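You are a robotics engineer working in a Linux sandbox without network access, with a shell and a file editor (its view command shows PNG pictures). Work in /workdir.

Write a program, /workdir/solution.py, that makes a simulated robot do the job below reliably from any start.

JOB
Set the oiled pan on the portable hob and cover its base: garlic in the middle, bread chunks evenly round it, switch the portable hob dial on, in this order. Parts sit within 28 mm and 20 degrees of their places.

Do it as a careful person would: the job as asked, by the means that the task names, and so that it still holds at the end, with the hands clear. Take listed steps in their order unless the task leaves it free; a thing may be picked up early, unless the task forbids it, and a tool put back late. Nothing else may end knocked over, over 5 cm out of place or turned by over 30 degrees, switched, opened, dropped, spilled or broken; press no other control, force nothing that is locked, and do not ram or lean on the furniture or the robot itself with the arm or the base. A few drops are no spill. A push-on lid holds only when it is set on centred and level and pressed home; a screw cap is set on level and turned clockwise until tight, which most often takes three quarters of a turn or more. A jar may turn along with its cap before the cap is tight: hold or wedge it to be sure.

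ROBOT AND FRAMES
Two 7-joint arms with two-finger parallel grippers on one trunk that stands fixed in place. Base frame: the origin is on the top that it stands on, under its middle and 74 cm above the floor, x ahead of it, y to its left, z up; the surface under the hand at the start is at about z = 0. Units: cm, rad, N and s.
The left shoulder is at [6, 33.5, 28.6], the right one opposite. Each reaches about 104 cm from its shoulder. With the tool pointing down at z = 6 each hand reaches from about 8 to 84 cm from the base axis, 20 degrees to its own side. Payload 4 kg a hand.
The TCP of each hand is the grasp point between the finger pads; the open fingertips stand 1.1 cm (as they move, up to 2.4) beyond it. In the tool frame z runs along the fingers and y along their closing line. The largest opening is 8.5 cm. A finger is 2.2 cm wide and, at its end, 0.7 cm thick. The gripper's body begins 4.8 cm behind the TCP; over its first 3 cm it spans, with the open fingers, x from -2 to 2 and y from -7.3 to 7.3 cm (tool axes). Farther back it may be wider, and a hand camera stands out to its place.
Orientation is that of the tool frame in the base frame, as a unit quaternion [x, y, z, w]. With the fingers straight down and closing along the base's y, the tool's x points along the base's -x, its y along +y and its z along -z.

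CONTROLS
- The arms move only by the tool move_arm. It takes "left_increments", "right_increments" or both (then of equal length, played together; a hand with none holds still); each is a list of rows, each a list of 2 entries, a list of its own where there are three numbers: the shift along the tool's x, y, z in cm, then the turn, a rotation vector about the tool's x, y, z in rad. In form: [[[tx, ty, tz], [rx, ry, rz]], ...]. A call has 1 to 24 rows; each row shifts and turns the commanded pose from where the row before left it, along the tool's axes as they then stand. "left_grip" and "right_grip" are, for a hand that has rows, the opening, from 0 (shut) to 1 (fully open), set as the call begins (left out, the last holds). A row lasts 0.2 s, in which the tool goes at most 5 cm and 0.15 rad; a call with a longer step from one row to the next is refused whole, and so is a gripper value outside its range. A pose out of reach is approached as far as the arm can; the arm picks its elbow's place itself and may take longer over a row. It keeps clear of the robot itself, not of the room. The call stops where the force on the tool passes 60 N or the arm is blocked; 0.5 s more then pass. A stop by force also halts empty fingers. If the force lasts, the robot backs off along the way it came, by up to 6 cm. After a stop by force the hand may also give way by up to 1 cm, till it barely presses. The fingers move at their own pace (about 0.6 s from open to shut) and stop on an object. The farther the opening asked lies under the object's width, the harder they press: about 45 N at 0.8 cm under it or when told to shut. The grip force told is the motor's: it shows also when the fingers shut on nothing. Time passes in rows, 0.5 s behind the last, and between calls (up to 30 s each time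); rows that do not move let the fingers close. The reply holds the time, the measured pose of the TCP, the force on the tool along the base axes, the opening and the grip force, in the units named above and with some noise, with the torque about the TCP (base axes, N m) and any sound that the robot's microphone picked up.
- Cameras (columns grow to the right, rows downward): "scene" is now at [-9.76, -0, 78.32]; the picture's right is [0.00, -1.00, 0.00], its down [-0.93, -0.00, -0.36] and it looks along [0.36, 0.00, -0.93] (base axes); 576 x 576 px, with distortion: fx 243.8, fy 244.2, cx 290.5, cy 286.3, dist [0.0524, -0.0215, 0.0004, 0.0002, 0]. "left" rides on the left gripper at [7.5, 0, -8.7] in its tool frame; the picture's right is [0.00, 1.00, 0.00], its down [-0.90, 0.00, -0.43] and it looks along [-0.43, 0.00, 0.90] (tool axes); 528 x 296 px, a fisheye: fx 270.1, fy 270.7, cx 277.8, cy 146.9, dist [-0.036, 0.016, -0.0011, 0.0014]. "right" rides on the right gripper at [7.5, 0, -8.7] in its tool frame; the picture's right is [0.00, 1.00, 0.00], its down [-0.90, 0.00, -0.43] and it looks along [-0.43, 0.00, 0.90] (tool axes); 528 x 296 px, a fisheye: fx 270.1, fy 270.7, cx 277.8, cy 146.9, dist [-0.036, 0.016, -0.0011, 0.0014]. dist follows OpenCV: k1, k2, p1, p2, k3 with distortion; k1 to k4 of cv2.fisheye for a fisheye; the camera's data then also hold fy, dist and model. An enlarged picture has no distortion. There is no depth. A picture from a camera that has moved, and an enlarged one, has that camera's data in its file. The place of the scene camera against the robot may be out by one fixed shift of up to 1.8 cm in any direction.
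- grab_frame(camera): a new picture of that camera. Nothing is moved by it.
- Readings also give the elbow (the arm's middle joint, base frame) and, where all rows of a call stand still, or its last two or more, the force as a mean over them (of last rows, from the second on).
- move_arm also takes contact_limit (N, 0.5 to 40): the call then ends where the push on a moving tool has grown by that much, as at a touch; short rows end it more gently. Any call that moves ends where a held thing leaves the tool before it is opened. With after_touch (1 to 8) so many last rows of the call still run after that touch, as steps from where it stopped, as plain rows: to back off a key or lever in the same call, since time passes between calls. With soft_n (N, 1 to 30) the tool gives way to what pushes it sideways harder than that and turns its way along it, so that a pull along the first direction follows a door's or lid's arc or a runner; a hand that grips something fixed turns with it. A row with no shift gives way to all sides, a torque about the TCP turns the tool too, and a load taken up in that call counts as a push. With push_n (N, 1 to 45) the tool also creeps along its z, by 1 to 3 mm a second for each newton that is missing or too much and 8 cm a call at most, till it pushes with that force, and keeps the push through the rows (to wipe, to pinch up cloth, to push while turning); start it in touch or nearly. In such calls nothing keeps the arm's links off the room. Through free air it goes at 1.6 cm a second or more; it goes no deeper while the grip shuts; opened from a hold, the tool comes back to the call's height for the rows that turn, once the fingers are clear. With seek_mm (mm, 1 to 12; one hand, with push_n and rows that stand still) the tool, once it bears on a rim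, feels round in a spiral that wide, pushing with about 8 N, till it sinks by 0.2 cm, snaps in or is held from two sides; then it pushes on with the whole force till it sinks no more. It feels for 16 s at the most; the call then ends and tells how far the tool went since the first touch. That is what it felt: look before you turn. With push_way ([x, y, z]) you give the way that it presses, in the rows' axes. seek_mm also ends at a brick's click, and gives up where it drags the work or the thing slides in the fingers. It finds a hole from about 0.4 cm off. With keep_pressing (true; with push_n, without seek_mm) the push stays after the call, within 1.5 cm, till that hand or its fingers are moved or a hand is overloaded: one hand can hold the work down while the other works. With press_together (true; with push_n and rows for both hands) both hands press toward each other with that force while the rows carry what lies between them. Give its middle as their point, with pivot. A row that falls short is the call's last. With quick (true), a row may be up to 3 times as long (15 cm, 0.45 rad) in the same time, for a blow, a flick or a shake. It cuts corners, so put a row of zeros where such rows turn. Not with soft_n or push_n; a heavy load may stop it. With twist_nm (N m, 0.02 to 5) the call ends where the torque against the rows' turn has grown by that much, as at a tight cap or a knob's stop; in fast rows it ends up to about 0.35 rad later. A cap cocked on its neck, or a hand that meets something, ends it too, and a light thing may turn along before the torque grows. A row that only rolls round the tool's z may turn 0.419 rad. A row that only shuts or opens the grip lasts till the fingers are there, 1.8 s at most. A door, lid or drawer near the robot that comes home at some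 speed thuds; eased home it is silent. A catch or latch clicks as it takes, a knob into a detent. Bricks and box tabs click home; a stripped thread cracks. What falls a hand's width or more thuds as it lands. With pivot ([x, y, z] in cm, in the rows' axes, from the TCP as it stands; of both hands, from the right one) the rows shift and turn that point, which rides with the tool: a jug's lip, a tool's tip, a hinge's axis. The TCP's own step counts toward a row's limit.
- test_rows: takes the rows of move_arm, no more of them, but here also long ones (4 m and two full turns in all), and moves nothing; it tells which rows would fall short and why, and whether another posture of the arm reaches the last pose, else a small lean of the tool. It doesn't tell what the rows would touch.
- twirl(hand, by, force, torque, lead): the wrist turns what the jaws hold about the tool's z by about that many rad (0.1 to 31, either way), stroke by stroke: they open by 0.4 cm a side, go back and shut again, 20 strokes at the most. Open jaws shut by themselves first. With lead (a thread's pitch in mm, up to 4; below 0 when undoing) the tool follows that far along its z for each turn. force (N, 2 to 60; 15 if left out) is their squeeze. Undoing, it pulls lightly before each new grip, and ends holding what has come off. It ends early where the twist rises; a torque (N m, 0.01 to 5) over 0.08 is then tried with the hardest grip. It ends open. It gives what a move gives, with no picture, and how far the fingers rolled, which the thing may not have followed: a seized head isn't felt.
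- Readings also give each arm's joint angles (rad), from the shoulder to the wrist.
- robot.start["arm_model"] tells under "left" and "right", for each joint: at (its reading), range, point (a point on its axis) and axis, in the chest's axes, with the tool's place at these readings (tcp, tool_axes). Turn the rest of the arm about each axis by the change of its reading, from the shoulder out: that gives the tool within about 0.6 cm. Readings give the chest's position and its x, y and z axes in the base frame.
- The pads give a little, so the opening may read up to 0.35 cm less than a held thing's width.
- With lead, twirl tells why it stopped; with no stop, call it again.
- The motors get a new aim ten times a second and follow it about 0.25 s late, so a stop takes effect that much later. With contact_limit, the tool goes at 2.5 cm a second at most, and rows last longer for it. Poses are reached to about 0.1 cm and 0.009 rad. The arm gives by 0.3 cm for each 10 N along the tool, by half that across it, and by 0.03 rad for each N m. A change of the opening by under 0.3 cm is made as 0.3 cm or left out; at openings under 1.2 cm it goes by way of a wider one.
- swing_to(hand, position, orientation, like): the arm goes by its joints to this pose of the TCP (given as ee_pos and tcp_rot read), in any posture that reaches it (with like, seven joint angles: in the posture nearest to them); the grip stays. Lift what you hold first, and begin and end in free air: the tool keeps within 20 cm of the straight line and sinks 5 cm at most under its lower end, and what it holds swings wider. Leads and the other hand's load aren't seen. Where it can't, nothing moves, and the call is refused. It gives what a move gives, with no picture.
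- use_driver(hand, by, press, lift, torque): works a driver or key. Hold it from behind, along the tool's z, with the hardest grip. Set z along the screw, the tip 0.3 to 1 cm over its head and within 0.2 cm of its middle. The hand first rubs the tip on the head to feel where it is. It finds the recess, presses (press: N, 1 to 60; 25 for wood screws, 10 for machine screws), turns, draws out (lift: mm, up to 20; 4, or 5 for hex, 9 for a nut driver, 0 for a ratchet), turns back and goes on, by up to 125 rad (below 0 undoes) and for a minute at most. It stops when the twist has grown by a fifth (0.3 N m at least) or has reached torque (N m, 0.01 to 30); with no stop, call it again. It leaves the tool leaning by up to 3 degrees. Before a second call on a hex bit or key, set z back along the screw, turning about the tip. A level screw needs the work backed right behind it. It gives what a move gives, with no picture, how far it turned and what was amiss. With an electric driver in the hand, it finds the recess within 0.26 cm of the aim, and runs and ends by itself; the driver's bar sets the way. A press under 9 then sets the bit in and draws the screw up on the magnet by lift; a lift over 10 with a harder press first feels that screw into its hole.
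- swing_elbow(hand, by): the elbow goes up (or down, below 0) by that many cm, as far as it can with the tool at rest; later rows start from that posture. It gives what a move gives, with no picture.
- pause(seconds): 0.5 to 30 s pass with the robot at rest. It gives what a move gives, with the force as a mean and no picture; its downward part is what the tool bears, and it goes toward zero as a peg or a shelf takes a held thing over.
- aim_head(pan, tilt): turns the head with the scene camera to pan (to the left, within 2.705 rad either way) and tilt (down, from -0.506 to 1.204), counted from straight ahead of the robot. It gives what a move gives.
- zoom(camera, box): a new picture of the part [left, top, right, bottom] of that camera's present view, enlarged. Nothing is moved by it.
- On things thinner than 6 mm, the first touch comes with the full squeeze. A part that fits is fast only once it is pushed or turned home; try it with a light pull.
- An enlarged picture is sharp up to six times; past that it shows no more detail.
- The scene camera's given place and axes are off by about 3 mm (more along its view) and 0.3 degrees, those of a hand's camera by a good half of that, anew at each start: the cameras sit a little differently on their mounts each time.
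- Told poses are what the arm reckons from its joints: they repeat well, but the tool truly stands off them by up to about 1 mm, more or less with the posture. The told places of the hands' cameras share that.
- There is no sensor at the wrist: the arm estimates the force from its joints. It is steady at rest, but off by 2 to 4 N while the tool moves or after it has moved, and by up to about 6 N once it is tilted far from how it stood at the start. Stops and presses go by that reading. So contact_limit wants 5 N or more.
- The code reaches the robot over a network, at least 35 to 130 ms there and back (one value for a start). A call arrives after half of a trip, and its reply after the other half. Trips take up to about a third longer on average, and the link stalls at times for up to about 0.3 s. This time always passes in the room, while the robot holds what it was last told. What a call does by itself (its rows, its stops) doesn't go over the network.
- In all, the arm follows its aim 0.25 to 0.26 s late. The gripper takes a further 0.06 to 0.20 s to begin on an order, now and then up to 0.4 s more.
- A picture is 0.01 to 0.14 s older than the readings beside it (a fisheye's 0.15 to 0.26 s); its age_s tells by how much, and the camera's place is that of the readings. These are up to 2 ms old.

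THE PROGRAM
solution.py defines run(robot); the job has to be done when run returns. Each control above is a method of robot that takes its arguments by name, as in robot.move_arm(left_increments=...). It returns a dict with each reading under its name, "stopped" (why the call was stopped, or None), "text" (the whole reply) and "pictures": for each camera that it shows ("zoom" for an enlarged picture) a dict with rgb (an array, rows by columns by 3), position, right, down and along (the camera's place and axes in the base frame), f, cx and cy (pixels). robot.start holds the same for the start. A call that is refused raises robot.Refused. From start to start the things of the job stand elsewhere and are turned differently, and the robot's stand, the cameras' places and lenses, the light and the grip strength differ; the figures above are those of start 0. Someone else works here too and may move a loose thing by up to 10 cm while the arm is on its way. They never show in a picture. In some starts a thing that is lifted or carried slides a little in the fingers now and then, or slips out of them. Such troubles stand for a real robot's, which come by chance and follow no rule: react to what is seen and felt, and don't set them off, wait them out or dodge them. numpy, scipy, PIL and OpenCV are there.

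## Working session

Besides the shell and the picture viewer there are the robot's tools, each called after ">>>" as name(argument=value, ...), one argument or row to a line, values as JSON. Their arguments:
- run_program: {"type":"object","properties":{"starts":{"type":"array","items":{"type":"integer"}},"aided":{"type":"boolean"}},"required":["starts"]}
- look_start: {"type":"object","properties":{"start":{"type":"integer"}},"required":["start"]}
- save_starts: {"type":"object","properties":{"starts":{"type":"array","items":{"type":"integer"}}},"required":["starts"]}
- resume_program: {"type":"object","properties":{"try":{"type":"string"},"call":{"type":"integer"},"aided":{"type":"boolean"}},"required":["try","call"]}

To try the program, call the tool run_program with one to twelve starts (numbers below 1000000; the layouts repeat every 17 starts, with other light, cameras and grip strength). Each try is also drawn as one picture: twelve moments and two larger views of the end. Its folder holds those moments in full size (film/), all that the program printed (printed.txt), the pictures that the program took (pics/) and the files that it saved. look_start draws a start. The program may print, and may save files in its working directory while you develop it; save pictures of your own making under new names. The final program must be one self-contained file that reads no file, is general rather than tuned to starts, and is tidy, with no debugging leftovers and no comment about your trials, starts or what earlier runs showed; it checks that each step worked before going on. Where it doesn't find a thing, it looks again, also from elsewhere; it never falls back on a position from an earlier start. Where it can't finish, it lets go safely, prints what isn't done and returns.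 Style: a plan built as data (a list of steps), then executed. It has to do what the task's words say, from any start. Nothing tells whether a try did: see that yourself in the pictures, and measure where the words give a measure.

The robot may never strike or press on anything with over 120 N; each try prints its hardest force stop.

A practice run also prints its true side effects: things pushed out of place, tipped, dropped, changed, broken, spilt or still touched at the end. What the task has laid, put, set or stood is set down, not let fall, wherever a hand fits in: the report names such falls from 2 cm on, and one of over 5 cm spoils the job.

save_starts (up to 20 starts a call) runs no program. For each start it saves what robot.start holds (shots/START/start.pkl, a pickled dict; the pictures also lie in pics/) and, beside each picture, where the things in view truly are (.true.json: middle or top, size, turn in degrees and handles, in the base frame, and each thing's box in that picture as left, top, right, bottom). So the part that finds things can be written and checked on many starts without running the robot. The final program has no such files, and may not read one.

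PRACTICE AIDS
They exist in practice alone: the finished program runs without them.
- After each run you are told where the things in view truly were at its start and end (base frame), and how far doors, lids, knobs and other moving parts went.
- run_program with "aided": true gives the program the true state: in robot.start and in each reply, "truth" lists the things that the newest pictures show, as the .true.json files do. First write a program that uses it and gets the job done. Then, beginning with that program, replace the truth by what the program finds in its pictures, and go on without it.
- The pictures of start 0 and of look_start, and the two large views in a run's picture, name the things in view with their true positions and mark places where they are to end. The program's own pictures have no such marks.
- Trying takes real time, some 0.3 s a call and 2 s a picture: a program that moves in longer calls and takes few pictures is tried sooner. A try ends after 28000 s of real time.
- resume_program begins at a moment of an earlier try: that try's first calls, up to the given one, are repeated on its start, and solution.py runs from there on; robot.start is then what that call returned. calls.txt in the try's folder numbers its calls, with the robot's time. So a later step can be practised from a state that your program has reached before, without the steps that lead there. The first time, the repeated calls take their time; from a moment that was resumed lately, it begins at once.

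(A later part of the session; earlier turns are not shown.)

>>> run_program(
  starts=[1,2,4,5,7,9,11,12,13,14,16],
  aided=true,
)

```text
start 1: the program ran to its end; ended at 77 s after 43 calls; force stops 0; side effects: none; picture: runs/012_start1/film.png
truly, at the start (base frame, cm): oiled pan middle [34.7, 34.1, 3.3], turned -70.0 degrees; garlic clove middle [44.0, -13.5, 2.5], turned -6.0 degrees; bread chunk middle [33.0, -20.5, 3.1], turned -23.0 degrees; bread chunk middle [19.0, -12.6, 1.5], turned 0.0 degrees; bread chunk middle [35.6, -12.4, 3.1], turned -6.0 degrees; bread chunk middle [21.5, -34.0, 1.5], turned -66.0 degrees; bread chunk middle [32.2, -36.7, 1.5], turned 136.0 degrees; bread chunk middle [21.0, -19.4, 1.5], turned -107.0 degrees; bread chunk middle [43.1, -19.8, 3.1], turned 91.0 degrees; bread chunk middle [40.5, -34.7, 1.5], turned -66.0 degrees; portable hob dial middle [23.8, 1.9, 6.3], turned to 0.0 degrees (shut 0.0, open 90.0); leaflet middle [59.6, -26.4, 13.3], turned -88.0 degrees; bread board middle [35.3, -20.0, 0.8], turned -90.0 degrees
truly, at the end (base frame, cm): oiled pan middle [34.7, 34.1, 3.3], turned -70.0 degrees; garlic clove middle [44.0, -13.5, 2.5], turned -6.0 degrees; bread chunk middle [33.0, -20.5, 3.1], turned -23.0 degrees; bread chunk middle [19.0, -12.6, 1.5], turned 0.0 degrees; bread chunk middle [35.6, -12.4, 3.1], turned -6.0 degrees; bread chunk middle [21.5, -34.0, 1.5], turned -66.0 degrees; bread chunk middle [32.2, -36.7, 1.5], turned 136.0 degrees; bread chunk middle [21.0, -19.4, 1.5], turned -107.0 degrees; bread chunk middle [43.1, -19.8, 3.1], turned 91.0 degrees; bread chunk middle [40.5, -34.7, 1.5], turned -66.0 degrees; portable hob dial middle [23.8, 1.9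, 6.3], turned to 0.0 degrees (shut 0.0, open 90.0); bread board middle [35.3, -20.0, 0.8], turned -90.0 degrees; leaflet middle [59.6, -26.4, 13.3], turned -88.0 degrees
truly, parts that move: portable hob dial turns from 0 (shut) to 90 (open) degrees: 0 at the start, 0 to 0 on the way, 0 at the end
[43.1, -19.8, 3.1] 22 elbow off 13.4 50.4
[21.5, -34.0, 1.5] 9 elbow off 7.6 59.7
the right arm fell 5.1 cm and 0.20 rad short [ 1.15  0.27  2.1  -0.12  1.   -0.34] [ 3.06  -0.677  1.655  2.18   0.677  1.279 -0.426]
the right arm fell 3.5 cm and 0.26 rad short [ 1.55  0.02  2.46 -0.4   0.7   1.85] [ 3.051 -0.464  1.628  2.344  0.6    0.993 -1.852]
[19.0, -12.6, 1.5] 13 elbow off 17.3 67.7
[44.0, -13.5, 2.5] 22 elbow off 28.8 76.7

start 2: the program ran to its end; ended at 97 s after 56 calls; force stops 0; side effects: none; picture: runs/012_start2/film.png
truly, at the start (base frame, cm): oiled pan middle [32.2, 36.4, 3.3], turned -73.0 degrees; garlic clove middle [33.0, -24.1, 2.5], turned -78.0 degrees; bread chunk middle [23.8, -24.9, 3.1], turned 137.0 degrees; bread chunk middle [22.1, -32.8, 2.3], turned -168.0 degrees; bread chunk middle [35.2, -15.0, 3.1], turned -3.0 degrees; bread chunk middle [44.2, -36.6, 1.5], turned 25.0 degrees; bread chunk middle [35.6, -30.2, 3.1], turned -1.0 degrees; bread chunk middle [42.2, -7.8, 2.1], turned -45.0 degrees; bread chunk middle [18.0, -11.6, 1.5], turned 170.0 degrees; bread chunk middle [26.5, -14.7, 3.1], turned 2.0 degrees; portable hob dial middle [23.8, 1.9, 6.3], turned to 0.0 degrees (shut 0.0, open 90.0); leaflet middle [61.9, -19.5, 13.3], turned -89.0 degrees; bread board middle [35.3, -22.6, 0.8], turned -87.0 degrees
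truly, at the end (base frame, cm): oiled pan middle [32.2, 36.4, 3.3], turned -73.0 degrees; garlic clove middle [33.0, -24.1, 2.5], turned -78.0 degrees; bread chunk middle [23.8, -24.9, 3.1], turned 137.0 degrees; bread chunk middle [22.1, -32.8, 2.3], turned -168.0 degrees; bread chunk middle [35.2, -15.0, 3.1], turned -3.0 degrees; bread chunk middle [44.2, -36.6, 1.5], turned 25.0 degrees; bread chunk middle [35.6, -30.2, 3.1], turned -1.0 degrees; bread chunk middle [42.2, -7.8, 2.1], turned -45.0 degrees; bread chunk middle [18.0, -11.6, 1.5], turned 170.0 degrees; bread chunk middle [26.5, -14.7, 3.1], turned 2.0 degrees; portable hob dial middle [23.8, 1.9, 6.3], turned to 0.0 degrees (shut 0.0, open 90.0); bread board middle [35.3, -22.6, 0.8], turned -87.0 degrees; leaflet middle [61.9, -19.5, 13.3], turned -89.0 degrees
truly, parts that move: portable hob dial turns from 0 (shut) to 90 (open) degrees: 0 at the start, 0 to 0 on the way, 0 at the end
[22.1, -32.8, 2.3] 11 elbow off 6.4 52.2
the right arm fell 1.6 cm and 0.21 rad short [ 0.68  0.66  1.4  -0.09  1.32 -0.33] [ 3.06  -1.091  1.6    1.648  1.07   1.618 -0.648]
[42.2, -7.8, 2.1] 22 elbow off 29.9 61.0
[35.6, -30.2, 3.1] 20 elbow off 29.3 70.4
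[35.2, -15.0, 3.1] 22 elbow off 29.8 78.4
[23.8, -24.9, 3.1] 15 elbow off 25.2 87.8
[33.0, -24.1, 2.5] 20 elbow off 22.1 96.8

start 4: the program ran to its end; ended at 78 s after 43 calls; force stops 0; side effects: none; picture: runs/012_start4/film.png
truly, at the start (base frame, cm): oiled pan middle [38.0, 36.0, 3.3], turned 60.0 degrees; garlic clove middle [21.0, -17.0, 0.9], turned 97.0 degrees; bread chunk middle [37.9, -7.2, 3.1], turned -143.0 degrees; bread chunk middle [23.8, -36.4, 1.5], turned 83.0 degrees; bread chunk middle [33.5, -36.5, 1.5], turned -89.0 degrees; bread chunk middle [40.8, -35.8, 1.5], turned -124.0 degrees; bread chunk middle [36.5, -26.2, 3.1], turned -9.0 degrees; bread chunk middle [31.5, -18.2, 3.1], turned -38.0 degrees; bread chunk middle [44.9, -19.1, 3.1], turned 86.0 degrees; bread chunk middle [26.2, -7.2, 3.1], turned 169.0 degrees; portable hob dial middle [23.8, 1.9, 6.3], turned to 0.0 degrees (shut 0.0, open 90.0); leaflet middle [62.5, -26.0, 13.3], turned -91.0 degrees; bread board middle [37.2, -18.6, 0.8], turned -94.0 degrees
truly, at the end (base frame, cm): oiled pan middle [38.0, 36.0, 3.3], turned 60.0 degrees; garlic clove middle [21.0, -17.0, 0.9], turned 97.0 degrees; bread chunk middle [37.9, -7.2, 3.1], turned -143.0 degrees; bread chunk middle [23.8, -36.4, 1.5], turned 83.0 degrees; bread chunk middle [33.5, -36.5, 1.5], turned -89.0 degrees; bread chunk middle [40.8, -35.8, 1.5], turned -124.0 degrees; bread chunk middle [36.5, -26.2, 3.1], turned -9.0 degrees; bread chunk middle [31.5, -18.2, 3.1], turned -38.0 degrees; bread chunk middle [44.9, -19.1, 3.1], turned 86.0 degrees; bread chunk middle [26.2, -7.2, 3.1], turned 169.0 degrees; portable hob dial middle [23.8, 1.9, 6.3], turned to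 0.0 degrees (shut 0.0, open 90.0); bread board middle [37.2, -18.6, 0.8], turned -94.0 degrees; leaflet middle [62.5, -26.0, 13.3], turned -91.0 degrees
truly, parts that move: portable hob dial turns from 0 (shut) to 90 (open) degrees: 0 at the start, 0 to 0 on the way, 0 at the end
[23.8, -36.4, 1.5] 14 elbow off 7.5 51.6
the right arm fell 1.7 cm and 0.64 rad short [ 0.95  0.43  1.76 -0.03  1.2  -0.09] [ 3.061 -0.869  1.641  1.885  0.695  1.374 -1.237]
[26.2, -7.2, 3.1] 21 elbow off 32.8 60.1
[44.9, -19.1, 3.1] 22 elbow off 22.9 68.6
the right arm fell 1.0 cm and 0.41 rad short [ 1.19  0.13  2.3  -0.25  0.89 -0.72] [ 3.06  -0.511  1.669  2.288  0.634  1.14  -0.119]
[21.0, -17.0, 0.9] 14 elbow off 38.9 78.0

start 5: the program ran to its end; ended at 78 s after 45 calls; force stops 0; side effects: none; picture: runs/012_start5/film.png
truly, at the start (base frame, cm): oiled pan middle [44.5, 51.3, 3.3], turned 154.0 degrees; garlic clove middle [19.2, -17.9, 0.9], turned 115.0 degrees; bread chunk middle [29.5, -21.4, 3.1], turned 65.0 degrees; bread chunk middle [35.9, -29.4, 1.5], turned -58.0 degrees; bread chunk middle [37.0, -7.3, 3.1], turned -7.0 degrees; bread chunk middle [27.7, -31.7, 1.5], turned 78.0 degrees; bread chunk middle [36.4, -22.5, 3.1], turned -6.0 degrees; bread chunk middle [44.5, -7.1, 3.1], turned -38.0 degrees; bread chunk middle [17.7, -11.9, 1.5], turned 5.0 degrees; bread chunk middle [48.3, -29.5, 1.5], turned 27.0 degrees; portable hob dial middle [23.8, 6.9, 6.3], turned to 0.0 degrees (shut 0.0, open 90.0); leaflet middle [62.4, -16.6, 13.3], turned -90.0 degrees; bread board middle [36.6, -14.9, 0.8], turned -91.0 degrees
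truly, at the end (base frame, cm): oiled pan middle [44.5, 51.3, 3.3], turned 154.0 degrees; garlic clove middle [19.2, -17.9, 0.9], turned 115.0 degrees; bread chunk middle [29.5, -21.4, 3.1], turned 65.0 degrees; bread chunk middle [35.9, -29.4, 1.5], turned -58.0 degrees; bread chunk middle [37.0, -7.3, 3.1], turned -7.0 degrees; bread chunk middle [27.7, -31.7, 1.5], turned 78.0 degrees; bread chunk middle [36.4, -22.5, 3.1], turned -6.0 degrees; bread chunk middle [44.5, -7.1, 3.1], turned -38.0 degrees; bread chunk middle [17.7, -11.9, 1.5], turned 5.0 degrees; bread chunk middle [48.3, -29.5, 1.5], turned 27.0 degrees; portable hob dial middle [23.8, 6.9, 6.3], turned to 0.0 degrees (shut 0.0, open 90.0); bread board middle [36.6, -14.9, 0.8], turned -91.0 degrees; leaflet middle [62.4, -16.6, 13.3], turned -90.0 degrees
truly, parts that move: portable hob dial turns from 0 (shut) to 90 (open) degrees: 0 at the start, 0 to 0 on the way, 0 at the end
[35.9, -29.4, 1.5] 20 elbow off 24.0 50.2
[44.5, -7.1, 3.1] 22 elbow off 17.6 58.9
[48.3, -29.5, 1.5] 19 elbow off 20.1 69.0
[19.2, -17.9, 0.9] 14 elbow off 13.3 78.2

start 7: the program ran to its end; ended at 76 s after 45 calls; force stops 0; side effects: none; picture: runs/012_start7/film.png
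truly, at the start (base frame, cm): oiled pan middle [36.1, 42.5, 3.3], turned -121.0 degrees; garlic clove middle [46.5, -7.2, 2.5], turned 12.0 degrees; bread chunk middle [22.0, -34.4, 1.5], turned -118.0 degrees; bread chunk middle [33.6, -29.7, 3.1], turned 4.0 degrees; bread chunk middle [32.0, -37.4, 1.5], turned -154.0 degrees; bread chunk middle [19.6, -6.8, 1.5], turned -172.0 degrees; bread chunk middle [18.8, -26.3, 1.5], turned -64.0 degrees; bread chunk middle [42.6, -36.2, 1.5], turned -168.0 degrees; bread chunk middle [43.5, -18.9, 3.1], turned 94.0 degrees; bread chunk middle [47.3, -26.6, 3.1], turned 108.0 degrees; portable hob dial middle [23.8, 1.9, 6.3], turned to 0.0 degrees (shut 0.0, open 90.0); bread board middle [35.7, -19.5, 0.8], turned -87.0 degrees; leaflet middle [62.4, -21.6, 13.3], turned -90.0 degrees
truly, at the end (base frame, cm): oiled pan middle [36.1, 42.5, 3.3], turned -121.0 degrees; garlic clove middle [46.5, -7.2, 2.5], turned 12.0 degrees; bread chunk middle [22.0, -34.4, 1.5], turned -118.0 degrees; bread chunk middle [33.6, -29.7, 3.1], turned 4.0 degrees; bread chunk middle [32.0, -37.4, 1.5], turned -154.0 degrees; bread chunk middle [19.6, -6.8, 1.5], turned -172.0 degrees; bread chunk middle [18.8, -26.3, 1.5], turned -64.0 degrees; bread chunk middle [42.6, -36.2, 1.5], turned -168.0 degrees; bread chunk middle [43.5, -18.9, 3.1], turned 94.0 degrees; bread chunk middle [47.3, -26.6, 3.1], turned 108.0 degrees; portable hob dial middle [23.8, 1.9, 6.3], turned to 0.0 degrees (shut 0.0, open 90.0); leaflet middle [62.4, -21.6, 13.3], turned -90.0 degrees; bread board middle [35.7, -19.5, 0.8], turned -87.0 degrees
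truly, parts that move: portable hob dial turns from 0 (shut) to 90 (open) degrees: 0 at the start, 0 to 0 on the way, 0 at the end
[33.6, -29.7, 3.1] 19 elbow off 2.4 51.1
[47.3, -26.6, 3.1] 20 elbow off 4.6 59.4
[42.6, -36.2, 1.5] 21 elbow off 9.0 67.1
[46.5, -7.2, 2.5] 22 elbow off 2.5 76.1

start 9: the program ran to its end; ended at 80 s after 46 calls; force stops 0; side effects: none; picture: runs/012_start9/film.png
truly, at the start (base frame, cm): oiled pan middle [32.4, 30.7, 3.3], turned 64.0 degrees; garlic clove middle [49.2, -31.1, 0.9], turned -118.0 degrees; bread chunk middle [35.2, -27.7, 3.1], turned 90.0 degrees; bread chunk middle [21.9, -8.6, 1.5], turned -80.0 degrees; bread chunk middle [36.5, -12.6, 3.1], turned -8.0 degrees; bread chunk middle [23.0, -33.8, 1.5], turned -26.0 degrees; bread chunk middle [18.4, -22.5, 1.5], turned -40.0 degrees; bread chunk middle [27.8, -26.5, 3.1], turned 89.0 degrees; bread chunk middle [42.0, -37.1, 1.5], turned -65.0 degrees; bread chunk middle [42.8, -24.3, 3.1], turned -55.0 degrees; portable hob dial middle [23.8, 1.9, 6.3], turned to 0.0 degrees (shut 0.0, open 90.0); leaflet middle [62.4, -21.6, 13.3], turned -90.0 degrees; bread board middle [36.0, -20.2, 0.8], turned -92.0 degrees
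truly, at the end (base frame, cm): oiled pan middle [32.4, 30.7, 3.3], turned 64.0 degrees; garlic clove middle [49.2, -31.1, 0.9], turned -118.0 degrees; bread chunk middle [35.2, -27.7, 3.1], turned 90.0 degrees; bread chunk middle [21.9, -8.6, 1.5], turned -80.0 degrees; bread chunk middle [36.5, -12.6, 3.1], turned -8.0 degrees; bread chunk middle [23.0, -33.8, 1.5], turned -26.0 degrees; bread chunk middle [18.4, -22.5, 1.5], turned -40.0 degrees; bread chunk middle [27.8, -26.5, 3.1], turned 89.0 degrees; bread chunk middle [42.0, -37.1, 1.5], turned -65.0 degrees; bread chunk middle [42.8, -24.3, 3.1], turned -55.0 degrees; portable hob dial middle [23.8, 1.9, 6.3], turned to 0.0 degrees (shut 0.0, open 90.0); leaflet middle [62.4, -21.6, 13.3], turned -90.0 degrees; bread board middle [36.0, -20.2, 0.8], turned -92.0 degrees
truly, parts that move: portable hob dial turns from 0 (shut) to 90 (open) degrees: 0 at the start, 0 to 0 on the way, 0 at the end
[21.9, -8.6, 1.5] 17 elbow off 3.6 54.3
[42.8, -24.3, 3.1] 22 elbow off 4.3 63.0
[27.8, -26.5, 3.1] 16 elbow off 1.1 71.0
[49.2, -31.1, 0.9] 19 elbow off 19.7 79.8

start 11: the program ran to its end; ended at 74 s after 43 calls; force stops 0; side effects: none; picture: runs/012_start11/film.png
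truly, at the start (base frame, cm): oiled pan middle [32.6, 42.5, 3.3], turned -38.0 degrees; garlic clove middle [42.8, -31.8, 2.5], turned -88.0 degrees; bread chunk middle [28.1, -37.3, 1.5], turned -49.0 degrees; bread chunk middle [19.2, -23.9, 1.5], turned 166.0 degrees; bread chunk middle [35.3, -12.5, 3.1], turned -6.0 degrees; bread chunk middle [46.3, -12.2, 3.1], turned 118.0 degrees; bread chunk middle [34.9, -27.7, 3.1], turned -4.0 degrees; bread chunk middle [27.2, -23.6, 3.1], turned 92.0 degrees; bread chunk middle [42.8, -19.9, 3.1], turned 91.0 degrees; bread chunk middle [20.4, -32.1, 1.5], turned 158.0 degrees; portable hob dial middle [23.8, 1.9, 6.3], turned to 0.0 degrees (shut 0.0, open 90.0); leaflet middle [62.6, -17.9, 13.3], turned -90.0 degrees; bread board middle [35.0, -20.1, 0.8], turned -90.0 degrees
truly, at the end (base frame, cm): oiled pan middle [32.6, 42.5, 3.3], turned -38.0 degrees; garlic clove middle [42.8, -31.8, 2.5], turned -88.0 degrees; bread chunk middle [28.1, -37.3, 1.5], turned -49.0 degrees; bread chunk middle [19.2, -23.9, 1.5], turned 166.0 degrees; bread chunk middle [35.3, -12.5, 3.1], turned -6.0 degrees; bread chunk middle [46.3, -12.2, 3.1], turned 118.0 degrees; bread chunk middle [34.9, -27.7, 3.1], turned -4.0 degrees; bread chunk middle [27.2, -23.6, 3.1], turned 92.0 degrees; bread chunk middle [42.8, -19.9, 3.1], turned 91.0 degrees; bread chunk middle [20.4, -32.1, 1.5], turned 158.0 degrees; portable hob dial middle [23.8, 1.9, 6.3], turned to 0.0 degrees (shut 0.0, open 90.0); bread board middle [35.0, -20.1, 0.8], turned -90.0 degrees; leaflet middle [62.6, -17.9, 13.3], turned -90.0 degrees
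truly, parts that move: portable hob dial turns from 0 (shut) to 90 (open) degrees: 0 at the start, 0 to 0 on the way, 0 at the end
[19.2, -23.9, 1.5] 11 elbow off 3.4 51.9
the right arm fell 0.5 cm and 0.11 rad short [ 0.81  0.43  1.78 -0.19  1.12 -0.66] [ 3.061 -0.944  1.6    1.862  0.951  1.581 -0.241]
[35.3, -12.5, 3.1] 21 elbow off 29.2 59.8
the right arm fell 9.7 cm and 0.11 rad short [ 0.66  0.59  1.49 -0.21  1.22 -0.82] [ 3.063 -0.951  1.611  1.829  0.963  1.593 -0.211]
[46.3, -12.2, 3.1] 22 elbow off 21.9 65.8
[42.8, -31.8, 2.5] 22 elbow off 28.2 73.9

start 12: the program ran to its end; ended at 92 s after 52 calls; force stops 0; side effects: none; picture: runs/012_start12/film.png
truly, at the start (base frame, cm): oiled pan middle [40.8, 47.9, 3.3], turned 31.0 degrees; garlic clove middle [42.7, -21.4, 2.5], turned 32.0 degrees; bread chunk middle [30.0, -30.0, 1.5], turned -147.0 degrees; bread chunk middle [44.9, -30.1, 1.5], turned 85.0 degrees; bread chunk middle [36.9, -8.0, 3.1], turned -6.0 degrees; bread chunk middle [18.6, -2.1, 1.5], turned -64.0 degrees; bread chunk middle [18.2, -16.3, 1.5], turned 172.0 degrees; bread chunk middle [48.4, -2.4, 2.5], turned 161.0 degrees; bread chunk middle [44.3, -15.5, 3.1], turned 90.0 degrees; bread chunk middle [28.6, -21.3, 3.1], turned 86.0 degrees; portable hob dial middle [23.8, 6.9, 6.3], turned to 0.0 degrees (shut 0.0, open 90.0); leaflet middle [62.4, -16.6, 13.3], turned -90.0 degrees; bread board middle [36.5, -15.6, 0.8], turned -91.0 degrees
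truly, at the end (base frame, cm): oiled pan middle [40.8, 47.9, 3.3], turned 31.0 degrees; garlic clove middle [42.7, -21.4, 2.5], turned 32.0 degrees; bread chunk middle [30.0, -30.0, 1.5], turned -147.0 degrees; bread chunk middle [44.9, -30.1, 1.5], turned 85.0 degrees; bread chunk middle [36.9, -8.0, 3.1], turned -6.0 degrees; bread chunk middle [18.6, -2.1, 1.5], turned -64.0 degrees; bread chunk middle [18.2, -16.3, 1.5], turned 172.0 degrees; bread chunk middle [48.4, -2.4, 2.5], turned 161.0 degrees; bread chunk middle [44.3, -15.5, 3.1], turned 90.0 degrees; bread chunk middle [28.6, -21.3, 3.1], turned 86.0 degrees; portable hob dial middle [23.8, 6.9, 6.3], turned to 0.0 degrees (shut 0.0, open 90.0); bread board middle [36.5, -15.6, 0.8], turned -91.0 degrees; leaflet middle [62.4, -16.6, 13.3], turned -90.0 degrees
truly, parts that move: portable hob dial turns from 0 (shut) to 90 (open) degrees: 0 at the start, 0 to 0 on the way, 0 at the end
[48.4, -2.4, 2.5] 21 elbow off 11.3 55.9
[18.6, -2.1, 1.5] 16 elbow off 11.5 65.2
[44.3, -15.5, 3.1] 22 elbow off 8.6 74.8
[44.9, -30.1, 1.5] 22 elbow off 12.6 83.1
[42.7, -21.4, 2.5] 22 elbow off 9.6 92.1

start 13: the program ran to its end; ended at 79 s after 45 calls; force stops 0; side effects: none; picture: runs/012_start13/film.png
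truly, at the start (base frame, cm): oiled pan middle [37.6, 40.6, 3.3], turned -142.0 degrees; garlic clove middle [14.2, -5.8, 0.9], turned -72.0 degrees; bread chunk middle [20.6, -15.4, 3.1], turned -178.0 degrees; bread chunk middle [23.4, -37.0, 1.5], turned -10.0 degrees; bread chunk middle [12.7, -22.8, 1.5], turned -176.0 degrees; bread chunk middle [27.4, -18.3, 3.1], turned 21.0 degrees; bread chunk middle [30.3, -25.9, 3.1], turned -8.0 degrees; bread chunk middle [42.2, -7.7, 3.1], turned -170.0 degrees; bread chunk middle [37.3, -36.6, 1.5], turned 117.0 degrees; bread chunk middle [40.4, -25.2, 3.1], turned -148.0 degrees; portable hob dial middle [18.8, 1.9, 6.3], turned to 0.0 degrees (shut 0.0, open 90.0); leaflet middle [57.0, -27.0, 13.3], turned -88.0 degrees; bread board middle [30.8, -18.2, 0.8], turned -93.0 degrees
truly, at the end (base frame, cm): oiled pan middle [37.6, 40.6, 3.3], turned -142.0 degrees; garlic clove middle [14.2, -5.8, 0.9], turned -72.0 degrees; bread chunk middle [20.6, -15.4, 3.1], turned -178.0 degrees; bread chunk middle [23.4, -37.0, 1.5], turned -10.0 degrees; bread chunk middle [12.7, -22.8, 1.5], turned -176.0 degrees; bread chunk middle [27.4, -18.3, 3.1], turned 21.0 degrees; bread chunk middle [30.3, -25.9, 3.1], turned -8.0 degrees; bread chunk middle [42.2, -7.7, 3.1], turned -170.0 degrees; bread chunk middle [37.3, -36.6, 1.5], turned 117.0 degrees; bread chunk middle [40.4, -25.2, 3.1], turned -148.0 degrees; portable hob dial middle [18.8, 1.9, 6.3], turned to 0.0 degrees (shut 0.0, open 90.0); bread board middle [30.8, -18.2, 0.8], turned -93.0 degrees; leaflet middle [57.0, -27.0, 13.3], turned -88.0 degrees
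truly, parts that move: portable hob dial turns from 0 (shut) to 90 (open) degrees: 0 at the start, 0 to 0 on the way, 0 at the end
[23.4, -37.0, 1.5] 11 elbow off 0.6 51.9
[40.4, -25.2, 3.1] 22 elbow off 0.6 61.0
[27.4, -18.3, 3.1] 19 elbow off 0.6 69.6
[14.2, -5.8, 0.9] 10 elbow off 4.0 79.3

start 14: the program ran to its end; ended at 89 s after 51 calls; force stops 0; side effects: none; picture: runs/012_start14/film.png
truly, at the start (base frame, cm): oiled pan middle [38.4, 39.0, 3.3], turned -125.0 degrees; garlic clove middle [47.4, -27.6, 2.5], turned -170.0 degrees; bread chunk middle [38.3, -14.4, 3.1], turned -67.0 degrees; bread chunk middle [33.9, -29.2, 3.1], turned -23.0 degrees; bread chunk middle [17.4, -18.4, 1.5], turned -14.0 degrees; bread chunk middle [27.6, -13.8, 3.1], turned -107.0 degrees; bread chunk middle [27.6, -41.7, 1.5], turned -65.0 degrees; bread chunk middle [49.6, -13.8, 2.1], turned 131.0 degrees; bread chunk middle [44.6, -22.5, 3.1], turned 97.0 degrees; bread chunk middle [18.7, -26.3, 1.5], turned 122.0 degrees; portable hob dial middle [23.8, -3.1, 6.3], turned to 0.0 degrees (shut 0.0, open 90.0); leaflet middle [62.8, -28.0, 13.3], turned -90.0 degrees; bread board middle [36.9, -23.5, 0.8], turned -83.0 degrees
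truly, at the end (base frame, cm): oiled pan middle [38.4, 39.0, 3.3], turned -125.0 degrees; garlic clove middle [47.4, -27.6, 2.5], turned -170.0 degrees; bread chunk middle [38.3, -14.4, 3.1], turned -67.0 degrees; bread chunk middle [33.9, -29.2, 3.1], turned -23.0 degrees; bread chunk middle [17.4, -18.4, 1.5], turned -14.0 degrees; bread chunk middle [27.6, -13.8, 3.1], turned -107.0 degrees; bread chunk middle [27.6, -41.7, 1.5], turned -65.0 degrees; bread chunk middle [49.6, -13.8, 2.1], turned 131.0 degrees; bread chunk middle [44.6, -22.5, 3.1], turned 97.0 degrees; bread chunk middle [18.7, -26.3, 1.5], turned 122.0 degrees; portable hob dial middle [23.8, -3.1, 6.3], turned to 0.0 degrees (shut 0.0, open 90.0); leaflet middle [62.8, -28.0, 13.3], turned -90.0 degrees; bread board middle [36.9, -23.5, 0.8], turned -83.0 degrees
truly, parts that move: portable hob dial turns from 0 (shut) to 90 (open) degrees: 0 at the start, 0 to 0 on the way, 0 at the end
[49.6, -13.8, 2.1] 18 elbow off 13.2 52.4
[27.6, -41.7, 1.5] 15 elbow off 7.5 61.4
[17.4, -18.4, 1.5] 11 elbow off 0.5 70.8
[33.9, -29.2, 3.1] 20 elbow off 4.1 80.7
[47.4, -27.6, 2.5] 21 elbow off 4.5 89.3

start 16: the program ran to its end; ended at 77 s after 45 calls; force stops 0; side effects: none; picture: runs/012_start16/film.png
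truly, at the start (base frame, cm): oiled pan middle [44.6, 39.9, 3.3], turned -19.0 degrees; garlic clove middle [47.1, -9.8, 2.5], turned -170.0 degrees; bread chunk middle [39.0, -37.0, 1.5], turned -43.0 degrees; bread chunk middle [28.2, -23.5, 3.1], turned 169.0 degrees; bread chunk middle [37.3, -10.8, 3.1], turned -3.0 degrees; bread chunk middle [26.7, -35.9, 1.5], turned 12.0 degrees; bread chunk middle [17.7, -17.8, 1.5], turned -66.0 degrees; bread chunk middle [17.8, -5.3, 1.5], turned 151.0 degrees; bread chunk middle [45.2, -17.8, 3.1], turned 93.0 degrees; bread chunk middle [41.1, -28.3, 3.1], turned -19.0 degrees; portable hob dial middle [23.8, 1.9, 6.3], turned to 0.0 degrees (shut 0.0, open 90.0); leaflet middle [61.9, -24.7, 13.3], turned -92.0 degrees; bread board middle [37.4, -18.3, 0.8], turned -87.0 degrees
truly, at the end (base frame, cm): oiled pan middle [44.6, 39.9, 3.3], turned -19.0 degrees; garlic clove middle [47.1, -9.8, 2.5], turned -170.0 degrees; bread chunk middle [39.0, -37.0, 1.5], turned -43.0 degrees; bread chunk middle [28.2, -23.5, 3.1], turned 169.0 degrees; bread chunk middle [37.3, -10.8, 3.1], turned -3.0 degrees; bread chunk middle [26.7, -35.9, 1.5], turned 12.0 degrees; bread chunk middle [17.7, -17.8, 1.5], turned -66.0 degrees; bread chunk middle [17.8, -5.3, 1.5], turned 151.0 degrees; bread chunk middle [45.2, -17.8, 3.1], turned 93.0 degrees; bread chunk middle [41.1, -28.3, 3.1], turned -19.0 degrees; portable hob dial middle [23.8, 1.9, 6.3], turned to 0.0 degrees (shut 0.0, open 90.0); leaflet middle [61.9, -24.7, 13.3], turned -92.0 degrees; bread board middle [37.4, -18.3, 0.8], turned -87.0 degrees
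truly, parts that move: portable hob dial turns from 0 (shut) to 90 (open) degrees: 0 at the start, 0 to 0 on the way, 0 at the end
[45.2, -17.8, 3.1] 21 elbow off 12.2 50.9
[41.1, -28.3, 3.1] 21 elbow off 11.1 58.8
[17.8, -5.3, 1.5] 12 elbow off 0.8 68.1
[47.1, -9.8, 2.5] 21 elbow off 12.5 76.7
```

```bash
cd /workdir; ls dev runs | head -100; cat dev/head.py dev/p1_geom.py
```

```text
dev:
base.py
collect.py
geo.py
head.py
kin.py
mont.py
p1_geom.py
p2_arm.py
sheet.py
sheet0.png
sheet1.png
t1.py
t2.py
v.png
v2.png
v3.png

runs:
002_start1
003_start0
004_start0
004_start3
004_start6
005_start4
006_start2
007_start8
008_start8
009_start4
010_start4
011_start0
011_start10
011_start15
011_start3
011_start6
011_start8
012_start1
012_start11
012_start12
012_start13
012_start14
012_start16
012_start2
012_start4
012_start5
012_start7
012_start9
import cv2
import numpy as np
from numpy.linalg import inv
from scipy.spatial.transform import Rotation


# ------------------------------------------------------------------ poses and pictures

UP = np.array([0.0, 0.0, 1.0])


class Trouble(Exception):
    """A move or a look did not give what it should."""


def pose(place=(0, 0, 0), rotation=np.eye(3)):
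    result = np.eye(4)
    result[:3, :3], result[:3, 3] = rotation, place
    return result


def spin(axis, angle):
    """The pose that turns about the x (0), y (1) or z (2) axis."""
    a, b = (axis + 1) % 3, (axis + 2) % 3
    result = np.eye(4)
    result[a, a] = result[b, b] = np.cos(angle)
    result[b, a], result[a, b] = np.sin(angle), -np.sin(angle)
    return result


def upright(place, yaw):
    return pose(place) @ spin(2, yaw)


def downward(place, yaw, pitch=0.0):
    """A tool pose with the fingers down, the camera on the side of yaw, and the fingers pitched towards it."""
    return upright(place, yaw) @ spin(0, np.pi) @ spin(1, pitch)


def raised(frame, height):
    return pose(height * UP) @ frame


def carry(frames, points):
    """Points given in one or many frames, in the axes that those frames stand in."""
    return points @ np.swapaxes(frames[..., :3, :3], -1, -2) + frames[..., None, :3, 3]


def heading(angle):
    return np.stack([np.cos(angle), np.sin(angle), 0 * angle], -1)


def yaw_of(frame):
    return np.arctan2(frame[1, 0], frame[0, 0])


def wrapped(angle):
    return (angle + np.pi) % (2 * np.pi) - np.pi


def length(vectors):
    return np.linalg.norm(vectors, axis=-1)


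def apart(a, b):
    """Distance and angle between two poses."""
    cosine = (np.trace(a[:3, :3].T @ b[:3, :3]) - 1) / 2
    return length(a[:3, 3] - b[:3, 3]), np.arccos(np.clip(cosine, -1, 1))


def between(a, b, share):
    turn = Rotation.from_matrix(a[:3, :3].T @ b[:3, :3]).as_rotvec()
    return pose(a[:3, 3] + share * (b[:3, 3] - a[:3, 3]), a[:3, :3] @ Rotation.from_rotvec(share * turn).as_matrix())


class Picture:
    """A hand camera's picture, with the geometry that links its pixels to the base frame."""

    def __init__(self, data):
        self.rgb = data.get("rgb")
        self.eye = np.array(data["position"], float)
        self.axes = np.array([data["right"], data["down"], data["along"]], float)
        self.focal = np.array([data["f"], data.get("fy", data["f"])])
        self.middle = np.array([data["cx"], data["cy"]])
        self.bend = data["dist"] if data.get("model") == "fisheye" else None

    def pixels(self, points):
        local = (points - self.eye) @ self.axes.T
        if self.bend is None:
            return self.middle + self.focal * local[..., :2] / local[..., 2:]
        radius = length(local[..., :2]) + 1e-9
        angle = np.arctan2(radius, local[..., 2])
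        bent = angle * np.polyval([*self.bend[::-1], 1], angle ** 2)
        return self.middle + self.focal * local[..., :2] * (bent / radius)[..., None]

    def sample(self, image, points):
        """The image, which has this picture's size, where a grid of points falls in it."""
        at = self.pixels(points).astype(np.float32)
        return cv2.remap(image, at[..., 0], at[..., 1], cv2.INTER_LINEAR)


# ------------------------------------------------------------------ solids, as functions that tell how far off points are

def beyond(excess):
    return length(np.maximum(excess, 0)) + np.minimum(excess.max(-1), 0)


def block(frame, low, high):
    back, middle, half = inv(frame), np.add(low, high) / 2, np.subtract(high, low) / 2
    return lambda points: beyond(np.abs(carry(back, points) - middle) - half)


def column(foot, radius, top):
    return lambda points: beyond(np.stack([length(points[..., :2] - foot[:2]) - radius, points[..., 2] - top], -1))


def off_segment(points, a, b):
    along = np.subtract(b, a)
    share = np.clip((points - a) @ along / (along @ along), 0, 1)
    return length(points - a - share[..., None] * along)


def clearance(solids, balls):
    """The least gap between the solids and balls (x, y, z, radius), over the balls' last axis."""
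    return np.min([(solid(balls[..., :3]) - balls[..., 3]).min(-1) for solid in solids], axis=0)


def carry_balls(frames, balls):
    centres = carry(frames, balls[:, :3])
    return np.concatenate([centres, np.broadcast_to(balls[:, 3:], centres[..., :1].shape)], -1)
```

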